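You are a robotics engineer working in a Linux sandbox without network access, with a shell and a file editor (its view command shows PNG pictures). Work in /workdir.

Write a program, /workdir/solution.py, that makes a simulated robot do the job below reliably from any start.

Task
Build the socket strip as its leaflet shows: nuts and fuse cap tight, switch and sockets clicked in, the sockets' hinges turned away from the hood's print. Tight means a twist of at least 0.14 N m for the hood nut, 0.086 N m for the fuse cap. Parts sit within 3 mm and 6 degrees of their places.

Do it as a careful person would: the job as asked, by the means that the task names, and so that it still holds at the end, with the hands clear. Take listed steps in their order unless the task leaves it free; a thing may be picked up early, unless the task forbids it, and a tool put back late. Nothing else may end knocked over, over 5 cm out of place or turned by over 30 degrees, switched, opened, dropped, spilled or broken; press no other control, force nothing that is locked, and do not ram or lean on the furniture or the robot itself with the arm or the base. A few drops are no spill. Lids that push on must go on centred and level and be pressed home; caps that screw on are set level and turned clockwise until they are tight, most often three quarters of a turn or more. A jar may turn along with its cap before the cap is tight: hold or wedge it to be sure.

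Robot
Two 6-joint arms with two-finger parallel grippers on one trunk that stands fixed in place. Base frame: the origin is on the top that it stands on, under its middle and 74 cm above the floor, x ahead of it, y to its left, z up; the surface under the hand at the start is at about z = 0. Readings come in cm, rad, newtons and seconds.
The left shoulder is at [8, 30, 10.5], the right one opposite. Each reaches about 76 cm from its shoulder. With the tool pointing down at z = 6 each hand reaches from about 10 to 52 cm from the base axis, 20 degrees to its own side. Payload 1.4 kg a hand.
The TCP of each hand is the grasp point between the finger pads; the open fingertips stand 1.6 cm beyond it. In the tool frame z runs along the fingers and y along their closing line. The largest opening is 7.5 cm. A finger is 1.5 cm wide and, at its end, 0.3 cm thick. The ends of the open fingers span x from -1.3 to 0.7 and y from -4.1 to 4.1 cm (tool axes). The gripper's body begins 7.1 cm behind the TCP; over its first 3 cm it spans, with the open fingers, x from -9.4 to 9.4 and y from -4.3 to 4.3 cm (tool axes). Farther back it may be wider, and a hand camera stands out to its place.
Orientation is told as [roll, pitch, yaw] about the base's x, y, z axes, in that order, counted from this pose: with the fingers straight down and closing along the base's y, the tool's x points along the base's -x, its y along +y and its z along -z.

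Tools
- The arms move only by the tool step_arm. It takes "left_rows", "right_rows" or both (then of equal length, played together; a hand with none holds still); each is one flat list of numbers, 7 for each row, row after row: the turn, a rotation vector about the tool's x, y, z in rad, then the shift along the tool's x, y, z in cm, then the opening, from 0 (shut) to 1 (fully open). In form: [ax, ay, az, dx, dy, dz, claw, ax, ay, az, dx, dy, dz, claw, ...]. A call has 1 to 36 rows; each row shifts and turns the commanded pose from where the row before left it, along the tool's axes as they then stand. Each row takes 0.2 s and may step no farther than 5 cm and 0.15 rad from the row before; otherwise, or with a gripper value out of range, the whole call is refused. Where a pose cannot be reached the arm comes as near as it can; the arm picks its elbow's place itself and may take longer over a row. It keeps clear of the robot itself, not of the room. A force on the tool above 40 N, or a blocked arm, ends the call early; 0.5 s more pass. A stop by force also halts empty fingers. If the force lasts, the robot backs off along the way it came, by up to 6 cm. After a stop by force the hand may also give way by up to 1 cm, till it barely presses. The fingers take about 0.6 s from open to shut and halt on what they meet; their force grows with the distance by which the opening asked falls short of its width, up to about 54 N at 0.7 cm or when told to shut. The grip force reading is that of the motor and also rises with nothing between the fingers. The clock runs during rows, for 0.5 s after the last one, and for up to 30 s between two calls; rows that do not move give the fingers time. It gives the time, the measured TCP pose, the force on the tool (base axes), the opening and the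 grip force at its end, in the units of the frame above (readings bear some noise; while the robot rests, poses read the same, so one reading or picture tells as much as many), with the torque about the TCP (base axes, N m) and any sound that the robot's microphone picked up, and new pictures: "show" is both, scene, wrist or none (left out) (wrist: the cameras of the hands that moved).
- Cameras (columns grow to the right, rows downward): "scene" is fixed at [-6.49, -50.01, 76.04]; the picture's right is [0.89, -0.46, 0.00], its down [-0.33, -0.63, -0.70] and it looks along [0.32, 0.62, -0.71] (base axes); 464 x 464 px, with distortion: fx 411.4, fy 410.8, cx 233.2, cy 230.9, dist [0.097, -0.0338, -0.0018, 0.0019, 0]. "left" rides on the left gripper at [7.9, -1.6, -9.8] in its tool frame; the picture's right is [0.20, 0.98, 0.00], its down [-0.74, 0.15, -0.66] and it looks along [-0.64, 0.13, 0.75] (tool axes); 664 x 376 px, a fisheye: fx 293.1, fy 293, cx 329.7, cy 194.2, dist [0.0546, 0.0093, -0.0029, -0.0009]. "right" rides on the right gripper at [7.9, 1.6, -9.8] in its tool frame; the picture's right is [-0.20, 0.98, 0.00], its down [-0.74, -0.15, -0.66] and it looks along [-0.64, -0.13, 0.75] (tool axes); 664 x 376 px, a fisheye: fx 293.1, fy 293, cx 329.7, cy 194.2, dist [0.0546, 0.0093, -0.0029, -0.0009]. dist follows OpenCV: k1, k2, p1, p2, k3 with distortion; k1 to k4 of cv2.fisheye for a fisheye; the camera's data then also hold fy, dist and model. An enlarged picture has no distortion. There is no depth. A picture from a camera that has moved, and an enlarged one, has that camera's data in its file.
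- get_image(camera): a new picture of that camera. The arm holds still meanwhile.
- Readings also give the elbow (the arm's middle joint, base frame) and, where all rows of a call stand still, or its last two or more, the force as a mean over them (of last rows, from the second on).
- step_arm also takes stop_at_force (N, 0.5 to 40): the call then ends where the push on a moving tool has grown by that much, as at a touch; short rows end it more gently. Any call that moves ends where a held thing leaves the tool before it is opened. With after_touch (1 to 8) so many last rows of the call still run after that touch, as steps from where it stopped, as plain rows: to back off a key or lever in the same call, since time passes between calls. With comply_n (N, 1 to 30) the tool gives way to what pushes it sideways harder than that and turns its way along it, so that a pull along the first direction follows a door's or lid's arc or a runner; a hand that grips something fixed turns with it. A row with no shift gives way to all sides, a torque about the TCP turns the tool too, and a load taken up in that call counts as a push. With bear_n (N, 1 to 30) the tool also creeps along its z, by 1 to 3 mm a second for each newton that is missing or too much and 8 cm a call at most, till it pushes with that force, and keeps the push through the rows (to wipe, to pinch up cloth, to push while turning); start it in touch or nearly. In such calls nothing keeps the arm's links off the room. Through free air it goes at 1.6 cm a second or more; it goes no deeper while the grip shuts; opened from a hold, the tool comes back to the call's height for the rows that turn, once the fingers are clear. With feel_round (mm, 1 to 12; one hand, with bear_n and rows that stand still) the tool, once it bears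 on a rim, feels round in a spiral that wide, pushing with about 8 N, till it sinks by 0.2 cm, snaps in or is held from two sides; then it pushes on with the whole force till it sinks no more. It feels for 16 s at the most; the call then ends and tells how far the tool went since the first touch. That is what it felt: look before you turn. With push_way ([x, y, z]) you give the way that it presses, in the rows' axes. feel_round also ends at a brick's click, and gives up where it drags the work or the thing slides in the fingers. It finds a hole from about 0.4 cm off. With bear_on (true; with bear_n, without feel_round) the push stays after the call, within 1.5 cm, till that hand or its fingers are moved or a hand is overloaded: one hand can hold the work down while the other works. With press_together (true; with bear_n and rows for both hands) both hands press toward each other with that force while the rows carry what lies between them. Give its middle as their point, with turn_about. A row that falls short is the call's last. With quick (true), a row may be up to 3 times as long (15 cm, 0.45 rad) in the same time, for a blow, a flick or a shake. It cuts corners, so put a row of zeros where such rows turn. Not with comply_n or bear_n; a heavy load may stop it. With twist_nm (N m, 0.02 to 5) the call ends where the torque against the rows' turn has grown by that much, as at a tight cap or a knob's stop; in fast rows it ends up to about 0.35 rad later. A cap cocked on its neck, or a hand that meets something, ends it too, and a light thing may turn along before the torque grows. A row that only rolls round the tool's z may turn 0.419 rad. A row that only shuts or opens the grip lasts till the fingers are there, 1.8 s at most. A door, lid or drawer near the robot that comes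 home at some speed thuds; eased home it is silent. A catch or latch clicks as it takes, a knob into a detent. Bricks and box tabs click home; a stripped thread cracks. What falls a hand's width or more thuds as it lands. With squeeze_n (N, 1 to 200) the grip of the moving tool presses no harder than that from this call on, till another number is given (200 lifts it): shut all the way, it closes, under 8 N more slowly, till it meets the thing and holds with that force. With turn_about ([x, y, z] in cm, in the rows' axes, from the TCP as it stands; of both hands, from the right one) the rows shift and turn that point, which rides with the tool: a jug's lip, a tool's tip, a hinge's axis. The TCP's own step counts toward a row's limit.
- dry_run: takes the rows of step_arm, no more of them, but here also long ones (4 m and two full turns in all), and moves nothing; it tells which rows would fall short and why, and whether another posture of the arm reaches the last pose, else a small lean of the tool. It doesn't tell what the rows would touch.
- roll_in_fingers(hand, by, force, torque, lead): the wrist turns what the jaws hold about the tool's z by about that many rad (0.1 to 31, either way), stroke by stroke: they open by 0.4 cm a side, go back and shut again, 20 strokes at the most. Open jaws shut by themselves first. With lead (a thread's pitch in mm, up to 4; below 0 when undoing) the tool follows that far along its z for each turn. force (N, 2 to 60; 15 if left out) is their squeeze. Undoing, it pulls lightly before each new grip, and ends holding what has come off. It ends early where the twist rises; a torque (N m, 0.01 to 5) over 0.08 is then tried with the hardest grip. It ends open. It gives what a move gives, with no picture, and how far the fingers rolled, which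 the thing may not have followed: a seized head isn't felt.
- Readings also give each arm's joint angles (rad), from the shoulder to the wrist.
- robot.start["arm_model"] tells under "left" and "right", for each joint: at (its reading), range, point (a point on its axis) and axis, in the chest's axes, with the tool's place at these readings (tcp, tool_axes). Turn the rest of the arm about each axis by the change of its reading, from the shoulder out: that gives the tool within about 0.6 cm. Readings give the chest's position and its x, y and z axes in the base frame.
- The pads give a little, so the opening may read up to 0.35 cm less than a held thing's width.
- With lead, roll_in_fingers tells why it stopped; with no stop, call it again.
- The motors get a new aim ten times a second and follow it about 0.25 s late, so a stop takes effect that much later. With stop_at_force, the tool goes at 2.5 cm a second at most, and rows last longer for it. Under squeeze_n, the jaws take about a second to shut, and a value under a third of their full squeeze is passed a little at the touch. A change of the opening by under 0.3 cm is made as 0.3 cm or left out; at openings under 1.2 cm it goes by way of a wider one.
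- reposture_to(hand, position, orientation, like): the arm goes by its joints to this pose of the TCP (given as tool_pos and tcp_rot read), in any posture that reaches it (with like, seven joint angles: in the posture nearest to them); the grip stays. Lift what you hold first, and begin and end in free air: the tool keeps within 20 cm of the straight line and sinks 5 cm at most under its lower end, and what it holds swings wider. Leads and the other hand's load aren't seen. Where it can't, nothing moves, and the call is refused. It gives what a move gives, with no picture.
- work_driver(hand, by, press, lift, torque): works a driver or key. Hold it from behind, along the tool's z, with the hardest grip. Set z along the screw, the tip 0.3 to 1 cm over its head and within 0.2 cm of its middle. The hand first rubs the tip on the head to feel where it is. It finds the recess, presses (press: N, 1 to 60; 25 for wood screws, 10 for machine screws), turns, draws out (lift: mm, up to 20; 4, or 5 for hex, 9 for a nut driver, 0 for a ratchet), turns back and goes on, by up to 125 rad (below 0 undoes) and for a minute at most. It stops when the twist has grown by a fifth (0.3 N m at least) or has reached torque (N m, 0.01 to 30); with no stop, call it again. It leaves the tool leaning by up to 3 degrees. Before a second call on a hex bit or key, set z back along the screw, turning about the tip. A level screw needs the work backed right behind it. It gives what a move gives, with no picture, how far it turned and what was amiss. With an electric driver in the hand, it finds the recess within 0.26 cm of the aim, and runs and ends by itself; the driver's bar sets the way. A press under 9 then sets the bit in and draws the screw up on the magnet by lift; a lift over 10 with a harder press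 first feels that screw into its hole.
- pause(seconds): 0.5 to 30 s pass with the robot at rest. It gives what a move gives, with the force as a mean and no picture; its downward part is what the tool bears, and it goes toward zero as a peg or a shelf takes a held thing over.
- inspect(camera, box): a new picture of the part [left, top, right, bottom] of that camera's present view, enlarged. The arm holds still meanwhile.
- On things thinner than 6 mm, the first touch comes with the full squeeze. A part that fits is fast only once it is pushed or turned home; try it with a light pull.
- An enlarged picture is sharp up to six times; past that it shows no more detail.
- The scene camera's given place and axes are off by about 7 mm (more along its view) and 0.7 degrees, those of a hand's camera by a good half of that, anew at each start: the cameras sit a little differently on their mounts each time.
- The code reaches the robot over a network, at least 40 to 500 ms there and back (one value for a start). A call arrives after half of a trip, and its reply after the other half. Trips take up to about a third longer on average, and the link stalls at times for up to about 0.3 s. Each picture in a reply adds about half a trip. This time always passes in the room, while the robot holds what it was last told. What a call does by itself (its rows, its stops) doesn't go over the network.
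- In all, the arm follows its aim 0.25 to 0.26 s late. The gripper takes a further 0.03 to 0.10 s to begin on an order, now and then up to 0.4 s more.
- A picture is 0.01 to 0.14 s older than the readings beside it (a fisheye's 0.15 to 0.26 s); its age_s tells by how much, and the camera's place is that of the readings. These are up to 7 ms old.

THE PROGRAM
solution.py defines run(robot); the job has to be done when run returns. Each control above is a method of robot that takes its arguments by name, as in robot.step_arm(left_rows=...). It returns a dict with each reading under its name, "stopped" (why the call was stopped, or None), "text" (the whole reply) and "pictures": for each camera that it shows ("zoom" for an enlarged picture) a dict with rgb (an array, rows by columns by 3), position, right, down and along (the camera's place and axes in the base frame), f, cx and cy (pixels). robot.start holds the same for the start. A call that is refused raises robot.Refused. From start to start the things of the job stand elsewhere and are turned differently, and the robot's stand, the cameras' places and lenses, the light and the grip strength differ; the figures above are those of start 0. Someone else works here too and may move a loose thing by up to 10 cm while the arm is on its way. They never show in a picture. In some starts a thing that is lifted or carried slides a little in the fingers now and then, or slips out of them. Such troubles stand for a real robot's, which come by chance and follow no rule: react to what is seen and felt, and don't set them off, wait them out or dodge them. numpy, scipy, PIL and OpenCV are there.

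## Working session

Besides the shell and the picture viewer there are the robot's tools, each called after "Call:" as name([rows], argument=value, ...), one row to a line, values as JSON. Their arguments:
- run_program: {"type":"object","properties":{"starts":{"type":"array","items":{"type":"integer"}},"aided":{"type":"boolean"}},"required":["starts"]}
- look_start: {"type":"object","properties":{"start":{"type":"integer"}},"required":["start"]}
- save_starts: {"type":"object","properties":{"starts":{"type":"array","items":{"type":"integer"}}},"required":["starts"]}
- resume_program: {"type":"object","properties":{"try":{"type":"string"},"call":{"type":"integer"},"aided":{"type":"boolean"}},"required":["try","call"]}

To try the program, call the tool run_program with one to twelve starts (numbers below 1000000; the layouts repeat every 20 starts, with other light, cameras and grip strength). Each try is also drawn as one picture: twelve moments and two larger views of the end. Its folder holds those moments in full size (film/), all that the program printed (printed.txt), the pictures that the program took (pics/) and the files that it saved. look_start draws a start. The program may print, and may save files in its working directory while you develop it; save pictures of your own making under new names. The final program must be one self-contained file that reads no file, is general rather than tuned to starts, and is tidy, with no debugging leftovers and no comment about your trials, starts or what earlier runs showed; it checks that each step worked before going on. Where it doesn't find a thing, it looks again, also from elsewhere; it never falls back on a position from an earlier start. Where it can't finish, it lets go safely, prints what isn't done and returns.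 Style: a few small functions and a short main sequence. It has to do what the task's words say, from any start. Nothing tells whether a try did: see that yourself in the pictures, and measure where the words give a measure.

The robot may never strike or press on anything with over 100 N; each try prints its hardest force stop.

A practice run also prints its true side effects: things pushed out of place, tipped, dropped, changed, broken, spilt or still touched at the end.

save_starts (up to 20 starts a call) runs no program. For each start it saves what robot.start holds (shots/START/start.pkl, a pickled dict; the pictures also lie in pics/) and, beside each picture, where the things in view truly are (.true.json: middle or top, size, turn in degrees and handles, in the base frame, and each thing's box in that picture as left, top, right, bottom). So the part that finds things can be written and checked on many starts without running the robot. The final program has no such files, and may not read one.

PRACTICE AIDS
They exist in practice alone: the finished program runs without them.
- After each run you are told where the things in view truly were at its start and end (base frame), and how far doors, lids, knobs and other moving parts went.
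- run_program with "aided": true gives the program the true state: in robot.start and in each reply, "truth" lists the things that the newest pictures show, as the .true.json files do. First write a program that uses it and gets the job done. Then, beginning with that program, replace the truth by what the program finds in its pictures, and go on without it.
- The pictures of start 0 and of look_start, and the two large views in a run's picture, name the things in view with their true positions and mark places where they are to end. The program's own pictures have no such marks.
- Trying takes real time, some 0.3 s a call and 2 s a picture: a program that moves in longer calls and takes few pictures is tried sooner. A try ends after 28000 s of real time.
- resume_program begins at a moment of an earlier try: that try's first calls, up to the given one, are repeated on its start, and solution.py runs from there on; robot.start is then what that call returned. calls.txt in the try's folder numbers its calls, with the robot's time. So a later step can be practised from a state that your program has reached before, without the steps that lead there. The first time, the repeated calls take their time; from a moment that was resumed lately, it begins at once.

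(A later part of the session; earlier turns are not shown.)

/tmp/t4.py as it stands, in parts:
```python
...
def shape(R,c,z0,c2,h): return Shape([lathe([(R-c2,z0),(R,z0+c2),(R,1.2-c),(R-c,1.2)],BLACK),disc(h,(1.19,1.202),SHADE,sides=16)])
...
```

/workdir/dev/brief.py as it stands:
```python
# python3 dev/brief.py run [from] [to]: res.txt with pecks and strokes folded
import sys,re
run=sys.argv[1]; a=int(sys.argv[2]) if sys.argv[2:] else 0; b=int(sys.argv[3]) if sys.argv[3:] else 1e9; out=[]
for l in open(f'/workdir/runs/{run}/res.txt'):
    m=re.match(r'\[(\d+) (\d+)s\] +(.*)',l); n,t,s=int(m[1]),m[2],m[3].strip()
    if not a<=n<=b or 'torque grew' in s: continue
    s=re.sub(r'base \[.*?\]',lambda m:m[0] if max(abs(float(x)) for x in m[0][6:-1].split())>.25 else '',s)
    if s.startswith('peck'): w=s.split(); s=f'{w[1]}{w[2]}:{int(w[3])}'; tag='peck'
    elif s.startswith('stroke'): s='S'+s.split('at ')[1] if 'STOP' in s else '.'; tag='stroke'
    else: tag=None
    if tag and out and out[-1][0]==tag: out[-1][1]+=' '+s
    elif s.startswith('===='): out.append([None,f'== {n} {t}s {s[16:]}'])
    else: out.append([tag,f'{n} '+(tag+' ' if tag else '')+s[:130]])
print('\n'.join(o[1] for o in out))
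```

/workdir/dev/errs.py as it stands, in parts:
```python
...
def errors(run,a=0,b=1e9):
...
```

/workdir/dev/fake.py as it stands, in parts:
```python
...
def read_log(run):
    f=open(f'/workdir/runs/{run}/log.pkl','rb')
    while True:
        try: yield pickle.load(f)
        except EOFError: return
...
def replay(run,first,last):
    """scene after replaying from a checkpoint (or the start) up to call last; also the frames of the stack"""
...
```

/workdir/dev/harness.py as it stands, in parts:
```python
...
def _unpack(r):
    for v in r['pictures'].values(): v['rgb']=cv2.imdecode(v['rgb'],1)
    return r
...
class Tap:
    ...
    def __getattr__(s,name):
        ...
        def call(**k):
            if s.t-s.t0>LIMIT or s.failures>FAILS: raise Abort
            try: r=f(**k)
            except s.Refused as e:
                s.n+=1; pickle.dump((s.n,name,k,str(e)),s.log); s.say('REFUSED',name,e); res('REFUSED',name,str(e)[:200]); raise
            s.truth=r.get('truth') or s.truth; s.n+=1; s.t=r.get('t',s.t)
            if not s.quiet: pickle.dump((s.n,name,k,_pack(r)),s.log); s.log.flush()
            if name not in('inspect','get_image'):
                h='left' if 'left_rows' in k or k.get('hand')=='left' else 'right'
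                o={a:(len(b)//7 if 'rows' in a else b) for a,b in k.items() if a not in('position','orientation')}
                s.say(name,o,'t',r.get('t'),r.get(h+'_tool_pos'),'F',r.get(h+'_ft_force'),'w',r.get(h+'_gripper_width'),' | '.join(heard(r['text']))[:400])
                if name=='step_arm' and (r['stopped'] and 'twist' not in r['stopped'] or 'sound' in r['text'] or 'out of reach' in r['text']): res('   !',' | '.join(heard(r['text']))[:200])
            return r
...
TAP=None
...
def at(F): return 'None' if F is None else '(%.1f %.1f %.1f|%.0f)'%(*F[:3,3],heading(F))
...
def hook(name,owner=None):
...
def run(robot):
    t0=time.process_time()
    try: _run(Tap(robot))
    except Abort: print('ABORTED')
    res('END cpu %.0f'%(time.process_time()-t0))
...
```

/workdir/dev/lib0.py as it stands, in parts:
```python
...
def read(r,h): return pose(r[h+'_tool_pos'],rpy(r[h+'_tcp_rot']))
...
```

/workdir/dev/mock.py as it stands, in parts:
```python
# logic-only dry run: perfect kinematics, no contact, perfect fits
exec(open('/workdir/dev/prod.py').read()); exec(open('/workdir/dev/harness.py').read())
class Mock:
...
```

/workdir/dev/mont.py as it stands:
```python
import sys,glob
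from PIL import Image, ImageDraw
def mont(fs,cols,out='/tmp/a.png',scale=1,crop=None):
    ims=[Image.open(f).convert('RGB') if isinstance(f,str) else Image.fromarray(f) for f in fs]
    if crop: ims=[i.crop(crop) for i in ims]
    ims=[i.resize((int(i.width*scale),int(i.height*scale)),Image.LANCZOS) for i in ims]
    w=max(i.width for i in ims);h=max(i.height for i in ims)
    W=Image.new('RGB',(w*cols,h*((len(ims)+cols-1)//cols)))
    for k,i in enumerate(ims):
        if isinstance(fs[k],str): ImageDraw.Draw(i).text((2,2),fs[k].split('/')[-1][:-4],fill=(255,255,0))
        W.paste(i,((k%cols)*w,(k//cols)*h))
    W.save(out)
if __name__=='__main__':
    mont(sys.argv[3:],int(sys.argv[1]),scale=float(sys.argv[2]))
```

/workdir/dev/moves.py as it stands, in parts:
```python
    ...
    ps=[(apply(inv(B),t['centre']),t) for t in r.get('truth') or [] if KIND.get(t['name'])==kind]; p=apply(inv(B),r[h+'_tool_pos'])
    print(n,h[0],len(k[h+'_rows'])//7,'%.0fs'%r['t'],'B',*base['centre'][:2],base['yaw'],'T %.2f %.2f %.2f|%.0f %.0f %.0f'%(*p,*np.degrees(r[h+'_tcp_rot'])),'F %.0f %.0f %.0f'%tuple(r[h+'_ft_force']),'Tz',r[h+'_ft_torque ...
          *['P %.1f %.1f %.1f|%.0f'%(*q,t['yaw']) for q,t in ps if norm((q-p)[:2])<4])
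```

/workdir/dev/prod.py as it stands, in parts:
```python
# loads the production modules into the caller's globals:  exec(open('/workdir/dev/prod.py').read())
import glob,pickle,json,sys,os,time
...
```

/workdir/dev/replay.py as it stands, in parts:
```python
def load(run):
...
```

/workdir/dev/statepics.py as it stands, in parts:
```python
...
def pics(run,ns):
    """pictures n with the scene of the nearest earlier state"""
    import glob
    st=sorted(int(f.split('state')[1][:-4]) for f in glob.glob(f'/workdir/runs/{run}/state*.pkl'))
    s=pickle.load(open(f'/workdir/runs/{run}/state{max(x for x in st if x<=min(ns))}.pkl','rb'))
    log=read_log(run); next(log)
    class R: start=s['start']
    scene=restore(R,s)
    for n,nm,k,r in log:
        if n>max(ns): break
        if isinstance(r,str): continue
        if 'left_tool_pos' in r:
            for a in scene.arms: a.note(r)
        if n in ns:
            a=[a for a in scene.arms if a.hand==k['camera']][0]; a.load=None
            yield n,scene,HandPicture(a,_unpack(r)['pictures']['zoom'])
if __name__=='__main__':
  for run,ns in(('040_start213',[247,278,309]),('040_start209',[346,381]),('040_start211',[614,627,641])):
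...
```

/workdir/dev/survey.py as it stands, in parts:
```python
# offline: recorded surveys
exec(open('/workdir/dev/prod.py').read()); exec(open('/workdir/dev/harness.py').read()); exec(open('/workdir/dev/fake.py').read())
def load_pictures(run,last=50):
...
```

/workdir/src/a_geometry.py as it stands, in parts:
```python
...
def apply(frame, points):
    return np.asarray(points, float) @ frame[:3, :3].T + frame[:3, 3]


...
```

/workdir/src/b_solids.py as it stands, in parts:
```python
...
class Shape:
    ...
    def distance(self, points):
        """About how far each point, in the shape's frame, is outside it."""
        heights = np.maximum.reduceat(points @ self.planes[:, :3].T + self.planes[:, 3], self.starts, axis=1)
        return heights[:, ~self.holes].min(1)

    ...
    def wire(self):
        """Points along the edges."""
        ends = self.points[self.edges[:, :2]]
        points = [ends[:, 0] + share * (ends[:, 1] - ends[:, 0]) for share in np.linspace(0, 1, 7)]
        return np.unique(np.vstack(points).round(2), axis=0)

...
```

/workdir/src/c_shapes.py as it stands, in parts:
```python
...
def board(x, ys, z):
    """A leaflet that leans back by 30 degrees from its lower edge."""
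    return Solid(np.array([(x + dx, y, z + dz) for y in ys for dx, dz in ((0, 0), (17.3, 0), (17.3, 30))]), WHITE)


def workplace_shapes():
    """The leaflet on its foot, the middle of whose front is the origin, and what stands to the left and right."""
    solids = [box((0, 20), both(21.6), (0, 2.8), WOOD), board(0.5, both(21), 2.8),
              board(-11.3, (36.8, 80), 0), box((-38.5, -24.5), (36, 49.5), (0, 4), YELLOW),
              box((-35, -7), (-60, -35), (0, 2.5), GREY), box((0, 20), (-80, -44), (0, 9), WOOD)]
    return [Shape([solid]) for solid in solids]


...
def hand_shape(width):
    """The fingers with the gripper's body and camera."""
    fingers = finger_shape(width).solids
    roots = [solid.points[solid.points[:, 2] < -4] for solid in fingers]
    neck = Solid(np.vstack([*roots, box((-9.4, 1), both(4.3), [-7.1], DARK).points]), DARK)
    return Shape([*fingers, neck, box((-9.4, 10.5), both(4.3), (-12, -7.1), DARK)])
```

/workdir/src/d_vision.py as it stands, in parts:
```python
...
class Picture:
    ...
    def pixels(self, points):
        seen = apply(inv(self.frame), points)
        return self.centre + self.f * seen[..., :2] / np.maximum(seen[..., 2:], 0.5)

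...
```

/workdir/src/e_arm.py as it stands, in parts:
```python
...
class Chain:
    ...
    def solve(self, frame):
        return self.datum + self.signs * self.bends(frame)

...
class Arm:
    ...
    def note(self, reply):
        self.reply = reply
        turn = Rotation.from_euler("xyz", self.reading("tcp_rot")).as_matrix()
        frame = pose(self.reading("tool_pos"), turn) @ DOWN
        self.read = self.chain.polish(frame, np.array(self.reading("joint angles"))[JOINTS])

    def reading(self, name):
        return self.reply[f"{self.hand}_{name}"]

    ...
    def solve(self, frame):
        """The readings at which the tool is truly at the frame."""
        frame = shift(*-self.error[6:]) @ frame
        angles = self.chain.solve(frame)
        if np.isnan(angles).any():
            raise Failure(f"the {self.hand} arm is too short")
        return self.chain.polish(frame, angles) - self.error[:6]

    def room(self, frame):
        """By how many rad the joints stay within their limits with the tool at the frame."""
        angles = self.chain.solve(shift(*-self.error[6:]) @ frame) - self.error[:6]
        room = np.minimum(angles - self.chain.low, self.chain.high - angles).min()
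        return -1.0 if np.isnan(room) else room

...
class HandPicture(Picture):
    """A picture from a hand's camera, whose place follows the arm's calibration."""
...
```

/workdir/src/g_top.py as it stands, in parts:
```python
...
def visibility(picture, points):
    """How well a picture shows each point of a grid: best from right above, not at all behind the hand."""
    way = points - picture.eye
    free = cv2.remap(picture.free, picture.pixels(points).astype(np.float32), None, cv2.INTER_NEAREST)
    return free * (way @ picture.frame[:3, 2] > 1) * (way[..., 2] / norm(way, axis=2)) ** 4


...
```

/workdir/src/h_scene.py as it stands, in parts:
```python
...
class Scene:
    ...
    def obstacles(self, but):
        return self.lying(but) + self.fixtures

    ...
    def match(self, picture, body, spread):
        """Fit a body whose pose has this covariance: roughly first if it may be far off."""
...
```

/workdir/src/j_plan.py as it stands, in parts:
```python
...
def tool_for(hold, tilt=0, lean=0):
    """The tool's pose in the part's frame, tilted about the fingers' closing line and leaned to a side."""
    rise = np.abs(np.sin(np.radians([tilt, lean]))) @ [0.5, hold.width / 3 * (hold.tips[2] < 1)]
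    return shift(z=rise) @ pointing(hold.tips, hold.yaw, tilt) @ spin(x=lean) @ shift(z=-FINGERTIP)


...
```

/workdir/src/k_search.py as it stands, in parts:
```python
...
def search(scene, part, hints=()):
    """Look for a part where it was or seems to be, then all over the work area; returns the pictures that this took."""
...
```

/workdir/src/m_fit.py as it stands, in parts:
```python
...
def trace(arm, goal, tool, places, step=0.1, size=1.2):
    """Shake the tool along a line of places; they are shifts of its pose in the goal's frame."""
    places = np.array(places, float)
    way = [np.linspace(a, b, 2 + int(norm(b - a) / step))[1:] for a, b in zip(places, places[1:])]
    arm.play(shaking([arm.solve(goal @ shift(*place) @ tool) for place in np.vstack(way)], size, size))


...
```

View /tmp/a.png

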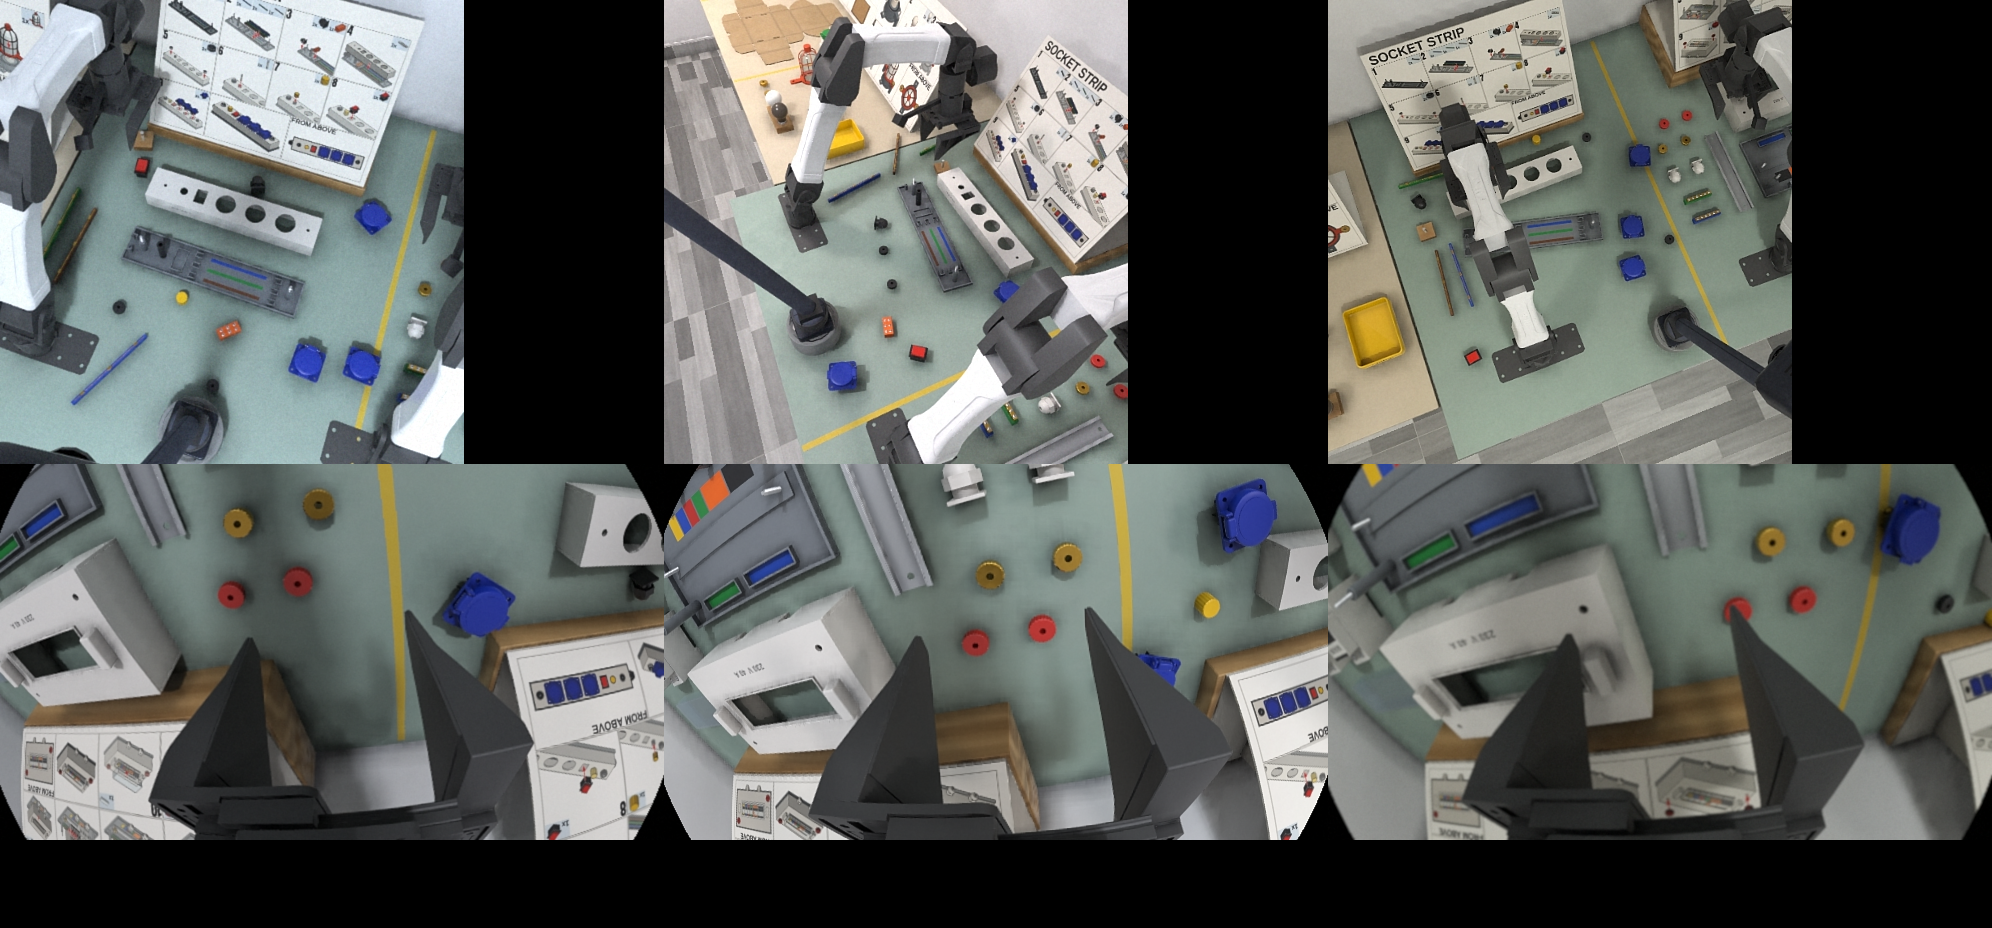

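```bash
cd /workdir; export OMP_NUM_THREADS=1; cat dev/fake.py; grep -h "workplace" runs/044_start2{59,47,44}/res.txt; python3 dev/brief.py 044_start244 0 2000 | grep -B4 -A8 FAILURE
```

```text
# replays a recorded run: Fake(run,first) answers each call after `first` with the recorded reply
class Done(Exception): pass
def read_log(run):
    f=open(f'/workdir/runs/{run}/log.pkl','rb')
    while True:
        try: yield pickle.load(f)
        except EOFError: return
class Fake:
    class Refused(Exception): pass
    def __init__(s,run,first=0,last=10**9):
        s.log=read_log(run); s.start=_unpack(next(s.log)); s.first=first; s.last=last
    def __getattr__(s,name):
        def call(**k):
            for n,nm,kk,r in s.log:
                if n>s.last: break
                if n>s.first:
                    assert nm==name,(n,nm,name)
                    if isinstance(r,str): raise s.Refused(r)
                    return _unpack(r)
            raise Done
        return call
def replay(run,first,last):
    """scene after replaying from a checkpoint (or the start) up to call last; also the frames of the stack"""
    d='/tmp/rp/'+run; os.makedirs(d,exist_ok=True); os.chdir(d); open('res.txt','w'); open('fits.pkl','w')
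    try:
        if first: scene=resume(Fake(run,first,last),run,first,True); go_on(scene)
        else: scene=Scene(Tap(Fake(run,0,last),0,True)); survey(scene); go_on(scene)
    except Done as e:
        tb=e.__traceback__; stack={}
        while tb: stack[tb.tb_frame.f_code.co_name]=tb.tb_frame.f_locals; tb=tb.tb_next
        return scene,stack
    return scene,{}
[54 84s] workplace (49.8 6.5 0.0|0)
[178 286s] workplace (49.3 6.7 0.0|0)
[50 75s] workplace (55.2 12.3 0.0|0)
[62 97s] workplace (54.8 11.3 0.0|0)
[55 94s] workplace (55.0 21.7 0.0|0)
[68 119s] workplace (55.0 21.3 0.0|0)
145 peck -4+2:43 -1+6:-5
150 seating (+1 +5 -6|+0.6 -1.0 +0.6) 
== 150 316s block
153 pick block (52.5 25.8 0.0|116) left cost 2.3 yaw 270 tilt 20 lean 0 to (37.0 8.2 0.0|60)
156 FAILURE the left hand does not get to its grip
158 SEARCH base
164 place base (31.7 21.9 0.0|-104)
168 pick block (52.7 25.9 0.0|116) left cost 11.6 yaw 270 tilt 30 lean 8 to (37.0 7.9 0.0|60)
173 grip off (+1 -7 -7|+0.3 +1.3 -1.5) w 1.7
181 pick block (36.9 8.0 0.0|59) left cost 0.9 yaw 180 tilt 0 lean 0 to (33.2 27.9 0.8|76)
186 grip off (-5 -5 -0|-0.5 +0.2 +0.1) w 3.71
188 sight (-9 +19 +160|+0.3 +1.1 +0.1)  w 3.71
190 peck -16+1:-16
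```

```bash
cd /workdir; export OMP_NUM_THREADS=1; cat > dev/grasps.py <<'E'
# python3 dev/grasps.py run first last: replay, printing the miss after each move of a grasp and the gaps to the obstacles
exec(open('/workdir/dev/prod.py').read()); exec(open('/workdir/dev/harness.py').read()); exec(open('/workdir/dev/fake.py').read())
GOAL=None
@hook('pick')
def _(f,scene,part,grip):
    global GOAL; GOAL=part.frame@tool_for(grip.hold,grip.tilt,grip.lean); hand=hand_shape(round(grip.gape,1))
    gaps=[(round(o.shape.distance(apply(inv(o.frame)@GOAL,hand.wire)).min(),1),i,o.name,hand.wire[o.shape.distance(apply(inv(o.frame)@GOAL,hand.wire)).argmin()].round(1).tolist()) for i,o in enumerate(scene.obstacles(part))]
    print(TAP.n,part.name,at(GOAL),'workplace',at(scene.workplace),sorted(gaps)[:2],'q',grip.arm.solve(GOAL).round(2),'room %.2f'%grip.arm.room(GOAL))
    try: f(scene,part,grip)
    finally: GOAL=None
@hook('play',Arm)
def _(f,arm,route,*a,**k):
    ok=f(arm,route,*a,**k)
    if GOAL is not None and not arm.load: print('   ',TAP.n,'miss',(arm.tool-GOAL)[:3,3].round(2),'aim-read',((arm.aim-arm.read)*1000).round(0),'F',arm.reading('ft_force'),arm.reading('ft_torque'))
    return ok
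replay(sys.argv[1],int(sys.argv[2]),int(sys.argv[3]))
E
python3 dev/grasps.py 044_start259 646 686; python3 dev/grasps.py 044_start247 522 551;  python3 dev/grasps.py 044_start247 629 668; python3 dev/grasps.py 044_start244 150 174
```

```text
650 socket (44.9 -17.6 4.7|-124) workplace (49.4 6.7 0.0|0) [(np.float64(1.2), 8, 'fixture', [-9.4, -4.3, -7.1]), (np.float64(2.4), 7, 'fixture', [-2.3, -3.0, -0.4])] q [ 0.35  0.76  1.08  1.35  1.55 -0.62] room 0.19
    651 miss [ 0.01 -0.13  0.73] aim-read [ 6. 25.  7. -8. -6. -4.] F [-0.2, -0.7, 4.4] [0.13, -0.21, -0.01]
    652 miss [-0.01 -0.23  0.66] aim-read [  4.  12.   7. -12.  -2.  -0.] F [1.3, 0.8, 2.1] [-0.05, -0.12, 0.03]
    653 miss [-0.06 -0.09  0.48] aim-read [  3.  12.  11. -19.  -2.  -1.] F [5.0, 1.9, 4.5] [0.11, -0.41, 0.05]
    656 miss [ 0.08 -0.11  0.66] aim-read [ 2. -1.  2. -2.  2.  2.] F [1.3, -0.2, -0.4] [0.01, 0.01, 0.04]
    657 miss [ 0.06 -0.11  0.67] aim-read [ 1. -0.  0. -1.  2.  1.] F [0.0, -0.4, 0.2] [0.02, -0.01, -0.02]
socket: the right fingers missed their grip
668 socket (45.6 -18.4 4.7|-125) workplace (49.4 6.7 0.0|0) [(np.float64(0.5), 8, 'fixture', [-9.4, -4.3, -7.1]), (np.float64(3.0), 7, 'fixture', [-2.7, -3.0, -0.8])] q [ 0.33  0.79  1.04  1.35  1.55 -0.6 ] room 0.18
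    669 miss [-0.01  0.17  1.11] aim-read [-9. 34. -1. -8. -3.  7.] F [-6.3, -0.9, 1.4] [0.01, -0.32, 0.14]
    670 miss [0.   0.19 1.07] aim-read [ -4.  19.  12. -13.  -0.   0.] F [-4.0, 0.3, 2.3] [0.03, -0.28, 0.1]
    671 miss [0.05 0.19 1.01] aim-read [ -6.  28.  16. -15.  -1.  -0.] F [-1.5, 0.8, 6.3] [0.17, -0.66, 0.13]
socket: the right hand does not get to its grip
680 socket (45.4 -18.8 4.7|-125) workplace (49.4 6.7 0.0|0) [(np.float64(3.4), 8, 'fixture', [-5.3, -3.4, -3.6]), (np.float64(3.8), 7, 'fixture', [-2.7, -3.0, -0.8])] q [ 0.24  0.47  1.54  0.9   1.33 -0.66] room 0.64
    681 miss [-0.15 -0.09  0.14] aim-read [ 5. 15.  0. -4. -6. -3.] F [1.2, 0.3, 2.6] [-0.08, 0.08, -0.02]
    682 miss [-0.06 -0.03 -0.16] aim-read [ 0. -2. -3.  2. -1. -3.] F [0.8, -0.5, 0.5] [-0.06, 0.08, 0.02]
    683 miss [-0.07 -0.05 -0.14] aim-read [ 1. -1. -3.  1. -0. -3.] F [4.0, 1.3, 0.4] [-0.07, 0.06, 0.03]
526 socket (53.0 -17.9 4.7|158) workplace (54.8 11.3 0.0|0) [(np.float64(3.3), 11, 'fixture', [0.4, -3.7, -0.8]), (np.float64(3.7), 7, 'fixture', [0.5, 3.9, -1.5])] q [0.25 0.84 0.9  1.16 1.66 0.55] room 0.38
    527 miss [-0.04 -0.03  0.61] aim-read [ 6. 23.  2. -4.  9.  7.] F [-3.5, -1.6, 0.7] [0.05, 0.05, 0.06]
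    528 miss [-0.28 -0.1  -0.39] aim-read [  1.   5. -24.   9.   0.   2.] F [-8.6, -2.3, -3.8] [-0.01, -0.07, 0.02]
    529 miss [0.02 0.02 0.24] aim-read [  1.   9. -14.   6.   2.  -1.] F [-4.5, -1.8, -2.4] [0.0, -0.01, 0.01]
    530 miss [0.12 0.04 0.58] aim-read [  1.   4.   8. -10.   1.  -1.] F [-8.4, -2.1, -1.8] [0.03, -0.06, 0.0]
    531 miss [0.19 0.13 0.45] aim-read [-0.  1.  7. -5.  3. -2.] F [4.8, 1.3, 3.1] [-0.01, 0.05, 0.04]
socket: the right fingers missed their grip
546 socket (54.5 -16.9 4.7|-175) workplace (54.8 11.3 0.0|0) [(np.float64(2.2), 8, 'fixture', [-6.0, 4.6, -6.4]), (np.float64(3.0), 7, 'fixture', [0.4, 3.7, -0.8])] q [0.28 0.97 0.65 1.24 1.6  0.11] room 0.29
    547 miss [-0.02 -0.07 -0.06] aim-read [  7. -18.   8.  -6.  -2.  -5.] F [9.5, 2.4, 1.0] [-0.07, 0.02, -0.04]
    548 miss [-0.05  0.01 -0.16] aim-read [  5. -16.   0.  -0.  -3.  -5.] F [7.6, 1.9, 1.8] [0.02, 0.08, -0.03]
634 socket (1.4 -11.6 4.7|-21) workplace (54.8 11.3 0.0|0) [(np.float64(2.2), 2, 'fixture', [-6.0, -3.5, -4.3]), (np.float64(4.8), 3, 'fixture', [0.4, 3.6, -0.4])] q [ 1.7   0.58  1.34  1.26  1.39 -1.77] room 0.28
    635 miss [ 0.06  0.14 -0.  ] aim-read [  4. -12.   2.  -3.  -8.  -9.] F [-1.2, -7.1, 0.3] [0.05, -0.08, 0.04]
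    636 miss [ 0.07  0.   -0.12] aim-read [ 1. -1. -3.  3. -3. -2.] F [-0.1, -3.0, 0.3] [0.04, -0.02, 0.0]
    637 miss [ 0.03  0.   -0.12] aim-read [-0. -1. -2.  3. -3. -2.] F [-0.4, -4.6, 0.5] [0.06, -0.05, -0.03]
    638 miss [ 0.09  0.01 -0.12] aim-read [ 0. -2. -2.  2. -5. -3.] F [-1.0, -0.2, 0.0] [0.0, -0.01, -0.03]
socket: the left fingers missed their grip
661 socket (1.4 -11.6 4.7|-21) workplace (54.8 11.3 0.0|0) [(np.float64(2.2), 2, 'fixture', [-6.0, -3.5, -4.3]), (np.float64(4.8), 3, 'fixture', [0.4, 3.6, -0.4])] q [ 1.7   0.57  1.34  1.26  1.39 -1.78] room 0.28
    662 miss [ 0.13 -0.04  0.42] aim-read [ 3.  3. 11. -8. -5. -8.] F [-1.4, -4.9, 2.4] [0.05, -0.04, 0.04]
    663 miss [-0.02  0.21 -0.15] aim-read [-2.  1. -7.  0. -3. -2.] F [0.7, 5.6, -2.3] [-0.03, 0.0, 0.03]
    664 miss [ 0.06 -0.07 -0.07] aim-read [ 1. -4.  1. -2. -1.  3.] F [-0.4, -1.3, 0.1] [0.05, -0.03, -0.01]
    665 miss [ 0.04 -0.04 -0.08] aim-read [-0. -3. -1. -1. -1.  2.] F [0.1, 2.6, 0.3] [-0.07, 0.0, 0.04]
153 block (52.0 25.6 2.5|-154) workplace (55.0 21.3 0.0|0) [(np.float64(0.5), 14, 'fixture', [-1.9, -1.9, -0.0]), (np.float64(0.9), 15, 'fixture', [-1.2, -1.9, 0.8])] q [0.11 0.68 1.31 0.88 1.76 0.56] room 0.65
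    154 miss [0.21 0.01 0.79] aim-read [-0. 22. 12. -4.  4.  6.] F [3.2, -0.1, 3.9] [-0.01, -0.27, -0.07]
    155 miss [ 0.28 -0.09  0.74] aim-read [-2. 10. 10. -3. -2. -3.] F [-4.3, 1.4, 1.5] [0.03, -0.31, -0.07]
    156 miss [0.27 0.01 0.72] aim-read [-0. 17. 12. -2. -2. -4.] F [0.9, -0.4, 3.7] [0.05, -0.32, -0.02]
block: the left hand does not get to its grip
168 block (51.8 25.7 2.6|-154) workplace (55.0 21.3 0.0|0) [(np.float64(0.2), 2, 'hood', [10.5, -4.3, -7.1]), (np.float64(1.0), 14, 'fixture', [-1.9, -1.9, -0.0])] q [0.1  0.48 1.67 0.49 1.71 0.5 ] room 1.05
    169 miss [-0.1  -0.01  0.23] aim-read [  3.  11.  12. -14.   4.   1.] F [0.4, -0.1, 3.3] [0.02, 0.09, -0.05]
    170 miss [-0.02 -0.09  0.11] aim-read [-1.  0.  5. -8.  4.  2.] F [-3.8, 0.7, 0.0] [-0.01, -0.06, -0.04]
    171 miss [ 0.04 -0.02  0.13] aim-read [ 0. -0.  6. -6.  3.  2.] F [-1.1, -0.7, 0.5] [0.0, 0.03, -0.02]
```

```bash
cd /workdir; export OMP_NUM_THREADS=1; python3 - <<'E'
import re,glob,numpy as np,collections
D=collections.defaultdict(list)
for f in sorted(glob.glob('runs/044_*/trace.txt')):
    L=open(f).read().split('\n')
    for i,l in enumerate(L):
        m=re.match(r'\[(\d+)\] RES pick (\w+)( bar)? \((\S+) (\S+) (\S+)\|.* (left|right) cost \S+ yaw \d+ tilt (\S+)',l)
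        if not m: continue
        fits=[x for x in L[max(0,i-6):i] if x.startswith(f'[{m[1]}]   fit')]
        d=re.search(r'd=\[(.*?)\]',fits[-1])[1].split()
        g=next((x for x in L[i+1:i+30] if 'grip off' in x or 'FAILURE' in x),'')
        mm=re.search(r'\((\S+) (\S+) (\S+)\|',g)
        D['bar' if m[3] else m[2]].append((f[14:17],int(m[1]),float(d[2]),float(mm[3])/100 if mm else np.nan))
for k,v in D.items():
    a=np.array([x[2:] for x in v]); ok=~np.isnan(a[:,1])
    print(k,len(v),'innov z mean %.2f sd %.2f max %.2f'%(a[:,0].mean(),a[:,0].std(),abs(a[:,0]).max()),'| grip z mean %.2f sd %.2f range %.2f %.2f'%(a[ok,1].mean(),a[ok,1].std(),a[ok,1].min(),a[ok,1].max()),'corr %.2f slope %.2f'%(np.corrcoef(a[ok].T)[0,1],np.polyfit(a[ok,0],a[ok,1],1)[0]))
print([x for x in D['socket'] if abs(x[2])>.3 or not abs(x[3])<.25])
E
```

```text
bar 41 innov z mean -0.04 sd 0.20 max 0.63 | grip z mean -0.03 sd 0.13 range -0.28 0.25 corr 0.33 slope 0.21
gland 17 innov z mean 0.06 sd 0.16 max 0.43 | grip z mean 0.06 sd 0.15 range -0.21 0.40 corr 0.69 slope 0.68
block 16 innov z mean -0.08 sd 0.12 max 0.34 | grip z mean -0.07 sd 0.17 range -0.26 0.44 corr 0.60 slope 0.84
hood 12 innov z mean 0.04 sd 0.07 max 0.13 | grip z mean 0.03 sd 0.09 range -0.20 0.14 corr 0.36 slope 0.47
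nut 25 innov z mean -0.00 sd 0.25 max 0.62 | grip z mean -0.10 sd 0.17 range -0.60 0.22 corr 0.70 slope 0.49
fuse 10 innov z mean 0.11 sd 0.06 max 0.18 | grip z mean 0.09 sd 0.12 range -0.17 0.32 corr -0.10 slope -0.20
cap 13 innov z mean 0.04 sd 0.18 max 0.50 | grip z mean 0.00 sd 0.15 range -0.24 0.34 corr 0.75 slope 0.63
switch 15 innov z mean -0.02 sd 0.20 max 0.42 | grip z mean -0.01 sd 0.19 range -0.40 0.26 corr 0.71 slope 0.66
socket 55 innov z mean 0.13 sd 0.20 max 0.90 | grip z mean 0.09 sd 0.13 range -0.25 0.33 corr 0.45 slope 0.35
[('240', 613, 0.42, 0.2), ('241', 558, 0.35, 0.05), ('241', 598, 0.33, 0.03), ('244', 573, 0.41, 0.3), ('245', 558, 0.37, 0.2), ('247', 526, -0.03, nan), ('247', 586, 0.1, 0.3), ('247', 634, 0.9, nan), ('247', 661, 0.54, 0.32), ('249', 565, 0.28, 0.33), ('251', 608, 0.27, 0.27), ('251', 636, 0.51, 0.11), ('253', 617, 0.15, 0.28), ('253', 639, 0.21, 0.29), ('259', 650, -0.15, nan), ('259', 668, -0.12, nan), ('259', 680, -0.39, 0.04), ('259', 734, -0.11, -0.25)]
```

```bash
cd /workdir; export OMP_NUM_THREADS=1; cat dev/survey.py; python3 - <<'E'
exec(open('/workdir/dev/statepics.py').read().split("if __name__")[0])
import glob
ims=[]
for run,first in(('044_start259',None),('044_start244',None)):
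    scene,_=replay(run,0,200 if '259' in run else 75)
    log=read_log(run); next(log); out=[]
    W=scene.workplace; print(at(W))
    for n,nm,k,r in log:
        if n>(180 if '259' in run else 70): break
        if isinstance(r,str): continue
        if 'left_tool_pos' in r:
            for a in scene.arms: a.note(r)
        if nm=='inspect' and k['box'][2]-k['box'][0]>400:
            a=[a for a in scene.arms if a.hand==k['camera']][0]; a.load=None; p=HandPicture(a,_unpack(r)['pictures']['zoom'])
            c=apply(W,[(0,y,2.8) for y in(-21.6,-10,0,10,21.6)]); v=visibility(p,c[None])[0]
            if (v>0).sum()>=2:
                im=p.rgb.copy()
                for s in workplace_shapes()[:2]:
                    for e in s.edges:
                        q=np.linspace(*apply(W,s.points[e[:2]]),60); ok=apply(inv(p.frame),q)[:,2]>3
                        for u in p.pixels(q)[ok]: cv2.circle(im,tuple(int(x) for x in np.clip(u,-9,9999)),1,(255,0,255),-1)
                cv2.putText(im,f'{run[-3:]} {n} {a.hand}',(4,20),0,.7,(255,255,0),2); out.append((-(v>0).sum(),n,im))
    ims+=[x[2] for x in sorted(out,key=lambda x:x[:2])[:3]]
mont(ims,3,scale=1.0)
E
```

```text
# offline: recorded surveys
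exec(open('/workdir/dev/prod.py').read()); exec(open('/workdir/dev/harness.py').read()); exec(open('/workdir/dev/fake.py').read())
def load_pictures(run,last=50):
    """scene and the wide pictures of a recorded run up to a call"""
    if run.startswith('013'):
        D=pickle.load(open(f'/workdir/runs/{run}/log.pkl','rb')); start=D['start']; log=[(0,*e) for e in D['log']]
    else:
        log=read_log(run); start=_unpack(next(log)); log=((n,nm,k,_unpack(r)) for n,nm,k,r in itertools.takewhile(lambda e:e[0]<=last,log) if not isinstance(r,str))
    class R: pass
    R.start=start; scene=Scene(R); arms={a.hand:a for a in scene.arms}; pics=[]
    for n,name,k,r in log:
        if 'left_tool_pos' in r:
            for a in arms.values(): a.note(r)
        if name=='inspect' and k['camera'] in arms: pics.append(HandPicture(arms[k['camera']],r['pictures']['zoom'])); pics[-1].n=n
    for a in scene.arms:
        z=[p for p in pics if p.arm is a]; p=max(z,key=lambda p:p.f) if run.startswith('013') else z[0]; find_fingers(p); pics.remove(p)
    for p in pics: p.update()
    return scene,pics
def topview(pics,z,x0,x1,y0,y1,s=8):
    X,Y=np.meshgrid(np.arange(x1,x0,-1/s),np.arange(y1,y0,-1/s),indexing='ij'); P=np.stack([X,Y,np.full_like(X,z)],-1)
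    best=np.zeros(X.shape); out=np.zeros((*X.shape,3),np.uint8)
    for p in pics:
        w=visibility(p,P); c=cv2.remap(p.rgb,p.pixels(P).astype(np.float32),None,cv2.INTER_LINEAR); out[w>best]=c[w>best]; best=np.maximum(best,w)
    im=out; ov=im.copy()
    for x in range(int(np.ceil(x0/10))*10,int(x1),10): cv2.line(ov,(0,int((x1-x)*s)),(9999,int((x1-x)*s)),(255,0,0)); cv2.putText(im,str(x),(2,int((x1-x)*s)-2),0,.45,(255,255,0))
    for y in range(int(np.ceil(y0/10))*10,int(y1),10): cv2.line(ov,(int((y1-y)*s),0),(int((y1-y)*s),9999),(255,0,0)); cv2.putText(im,str(y),(int((y1-y)*s)+2,12),0,.45,(255,255,0))
    return cv2.addWeighted(im,.7,ov,.3,0)
(49.3 6.7 0.0|0)
(55.0 21.3 0.0|0)
```

View /tmp/a.png

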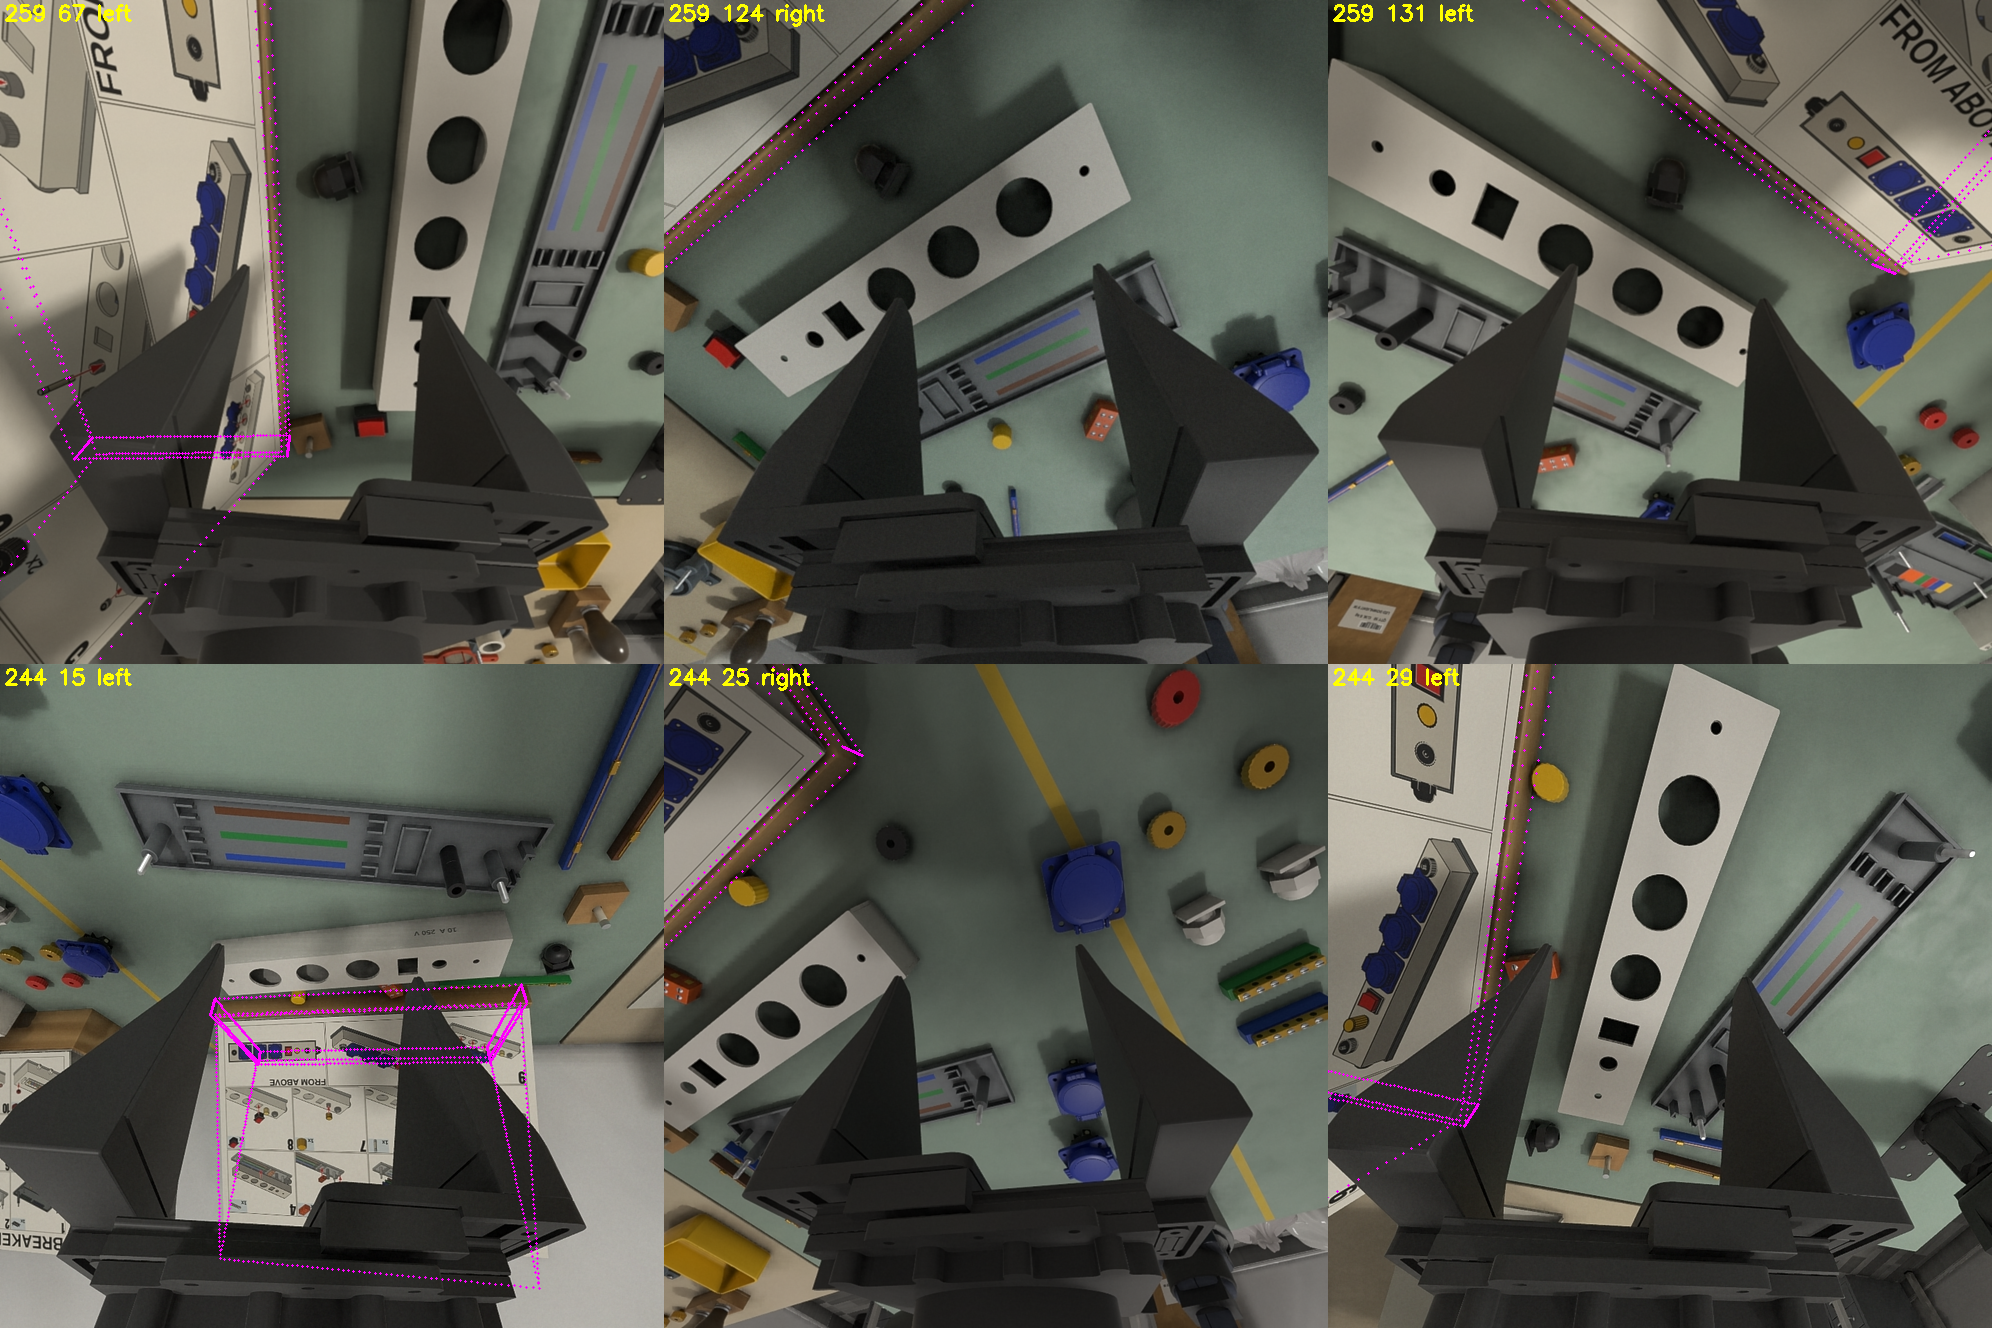

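```bash
cd /workdir; export OMP_NUM_THREADS=1; cat > dev/board.py <<'E'
exec(open('/workdir/dev/statepics.py').read().split("if __name__")[0])
for run,last,X,Y in(('044_start259',200,49.6,6.3),('044_start244',75,54.8,21.5),('044_start247',70,54.8,11.5)):
    scene,_=replay(run,0,last); W=scene.workplace
    log=read_log(run); next(log); P=[]
    for n,nm,k,r in log:
        if n>last: break
        if isinstance(r,str): continue
        if 'left_tool_pos' in r:
            for a in scene.arms: a.note(r)
        if nm=='inspect' and k['box'][2]-k['box'][0]>400:
            a=[a for a in scene.arms if a.hand==k['camera']][0]; a.load=None; p=HandPicture(a,_unpack(r)['pictures']['zoom']); p.gray=np.float32(p.rgb).mean(2); P.append(p)
    def score(x0,ang):
        v,u=np.meshgrid(np.arange(1,20,.2),np.arange(-20,20,.2),indexing='ij'); a=np.radians(ang)
        G=apply(W,np.stack([x0+v*np.sin(a),u,2.8+v*np.cos(a)],-1)); S=[]
        for p in P:
            px=p.pixels(G).astype(np.float32); m=cv2.remap(p.free,px,None,0)*(apply(inv(p.frame),G)[...,2]>3)
            if m.sum()<1500: continue
            g=np.log(cv2.remap(p.gray,px,None,1)+10); h=cv2.GaussianBlur(g,(0,0),1.5)-cv2.GaussianBlur(g,(0,0),6); m=cv2.erode(np.uint8(m),np.ones((13,13)))>0; S.append((h,m))
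        t=w=0
        for (a,m),(b,n) in itertools.combinations(S,2):
            k=m&n
            if k.sum()>600: t+=np.corrcoef(a[k],b[k])[0,1]*k.sum(); w+=k.sum()
        return t/max(w,1)
    R=sorted(((score(x0,a),x0,a) for x0 in np.arange(-1,2.1,.5) for a in range(16,38,3)),reverse=True)
    print(run,at(W),len(P),[(round(s,2),float(x),a) for s,x,a in R[:5]])
E
python3 dev/board.py
```

```text
044_start259 (49.3 6.7 0.0|0) 38 [(np.float64(0.46), -0.5, 34), (np.float64(0.46), -1.0, 37), (np.float64(0.45), -0.5, 37), (np.float64(0.44), 0.0, 31), (np.float64(0.44), -0.5, 31)]
044_start244 (55.0 21.3 0.0|0) 18 [(np.float64(0.45), -1.0, 34), (np.float64(0.44), -1.0, 31), (np.float64(0.41), -1.0, 37), (np.float64(0.38), -0.5, 31), (np.float64(0.37), -1.0, 28)]
044_start247 (54.8 11.3 0.0|0) 17 [(np.float64(0.47), 0.0, 28), (np.float64(0.47), -0.5, 34), (np.float64(0.46), 0.0, 31), (np.float64(0.45), 0.5, 22), (np.float64(0.45), -0.5, 31)]
```

```bash
cd /workdir; export OMP_NUM_THREADS=1
python3 - <<'E'
import glob,re,pickle,numpy as np
exec(open('/workdir/dev/errs.py').read().split("if __name__")[0])
for d in sorted(glob.glob('runs/044_*')):
    L=open(d+'/trace.txt').read(); end=int(re.search(r'\[(\d+)\] RES ==== CHECK',L)[1]); t=re.search(r'\[\d+ (\d+)s\] ==== CHECK',open(d+'/res.txt').read())[1]
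    S=L[:L.index('RES ==== CHECK')]
    st=pickle.load(open(f'{d}/state{end}.pkl','rb')); E=errors(d[5:],end)
    out=[]
    for h in('left','right'):
        e=[norm((r['frame']-T)[:2,3]) for r,T in E if r['hand']==h and r['name'] not in('base','strip','hood')]
        out.append(f"{h[0]} n{len(e)} med {np.median(e) if e else 0:.2f} max {max(e,default=0):.2f}")
    print(d[-3:],'survey calls',end,t,'s; moves L',S.count("step_arm {'left"),'R',S.count("step_arm {'right"),'|',*out,'| sd R',np.sqrt(np.diag(st['spread'])[9:15]).round(3))
E
python3 dev/brief.py 044_start259 0 180 | cut -c1-80 | tr '\n' ';'
```

```text
240 survey calls 72 139 s; moves L 17 R 12 | l n15 med 0.35 max 0.61 r n4 med 0.19 max 0.29 | sd R [0.008 0.01  0.022 0.021 0.006 0.008]
241 survey calls 63 94 s; moves L 15 R 7 | l n18 med 0.28 max 0.49 r n5 med 0.24 max 0.47 | sd R [0.011 0.015 0.022 0.024 0.007 0.008]
244 survey calls 68 119 s; moves L 15 R 10 | l n19 med 0.35 max 0.68 r n4 med 0.22 max 0.33 | sd R [0.009 0.012 0.024 0.024 0.008 0.009]
245 survey calls 63 96 s; moves L 17 R 5 | l n15 med 0.44 max 0.59 r n6 med 0.17 max 0.41 | sd R [0.01  0.017 0.023 0.025 0.008 0.008]
247 survey calls 62 97 s; moves L 17 R 4 | l n20 med 0.28 max 0.53 r n7 med 0.29 max 0.63 | sd R [0.009 0.017 0.022 0.027 0.008 0.008]
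248 survey calls 61 105 s; moves L 19 R 1 | l n11 med 0.82 max 5.72 r n0 med 0.00 max 0.00 | sd R [0.01  0.02  0.025 0.06  0.03  0.04 ]
249 survey calls 62 88 s; moves L 18 R 2 | l n23 med 0.53 max 0.77 r n1 med 0.79 max 0.79 | sd R [0.01  0.019 0.024 0.03  0.022 0.036]
251 survey calls 66 111 s; moves L 13 R 11 | l n20 med 0.28 max 0.63 r n6 med 0.29 max 0.41 | sd R [0.009 0.01  0.022 0.02  0.007 0.007]
252 survey calls 61 81 s; moves L 18 R 1 | l n22 med 0.25 max 7.52 r n4 med 0.22 max 1.70 | sd R [0.01  0.02  0.025 0.06  0.03  0.04 ]
253 survey calls 70 129 s; moves L 19 R 4 | l n19 med 1.37 max 1.62 r n0 med 0.00 max 0.00 | sd R [0.01  0.019 0.024 0.031 0.023 0.035]
255 survey calls 65 119 s; moves L 14 R 10 | l n43 med 1.97 max 2.28 r n35 med 0.37 max 0.72 | sd R [0.013 0.01  0.022 0.02  0.007 0.007]
259 survey calls 178 286 s; moves L 26 R 25 | l n14 med 0.31 max 1.01 r n10 med 0.25 max 0.45 | sd R [0.009 0.009 0.017 0.015 0.007 0.007]
4 fingers left True (-39 +34 +16|+0.0 +0.5 +0.1);6 fingers right True (+9 +21 +58|-0.0 -0.1 -0.3);6 SEARCH base;15 place base (26.6 5.9 0.0|-90);54 place base (27.2 6.1 0.0|-90);54 workplace (49.8 6.5 0.0|0);54 place hood (38.4 6.4 0.0|-89);54 place socket (45.1 -18.0 0.0|145);54 place socket (18.5 -22.4 0.0|176);54 place socket (16.0 -13.9 0.0|-93);54 place switch (41.7 25.9 0.0|100);54 place block (17.3 0.0 0.0|-137);54 place cap (20.3 9.5 0.0|-1);54 place holder (47.0 28.2 0.0|17);54 place brown bar (22.8 31.0 0.0|177);54 place green bar (25.6 35.2 0.0|-1);54 place blue bar (4.4 16.2 0.0|154);54 SEARCH gland;132 place gland (44.2 3.4 0.0|-160);132 SEARCH nut;136 place nut (14.9 19.2 0.0|-2);136 SEARCH nut;178 place nut (7.6 -0.8 0.0|1);178 workplace (49.3 6.7 0.0|0);== 178 286s brown bar;
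```

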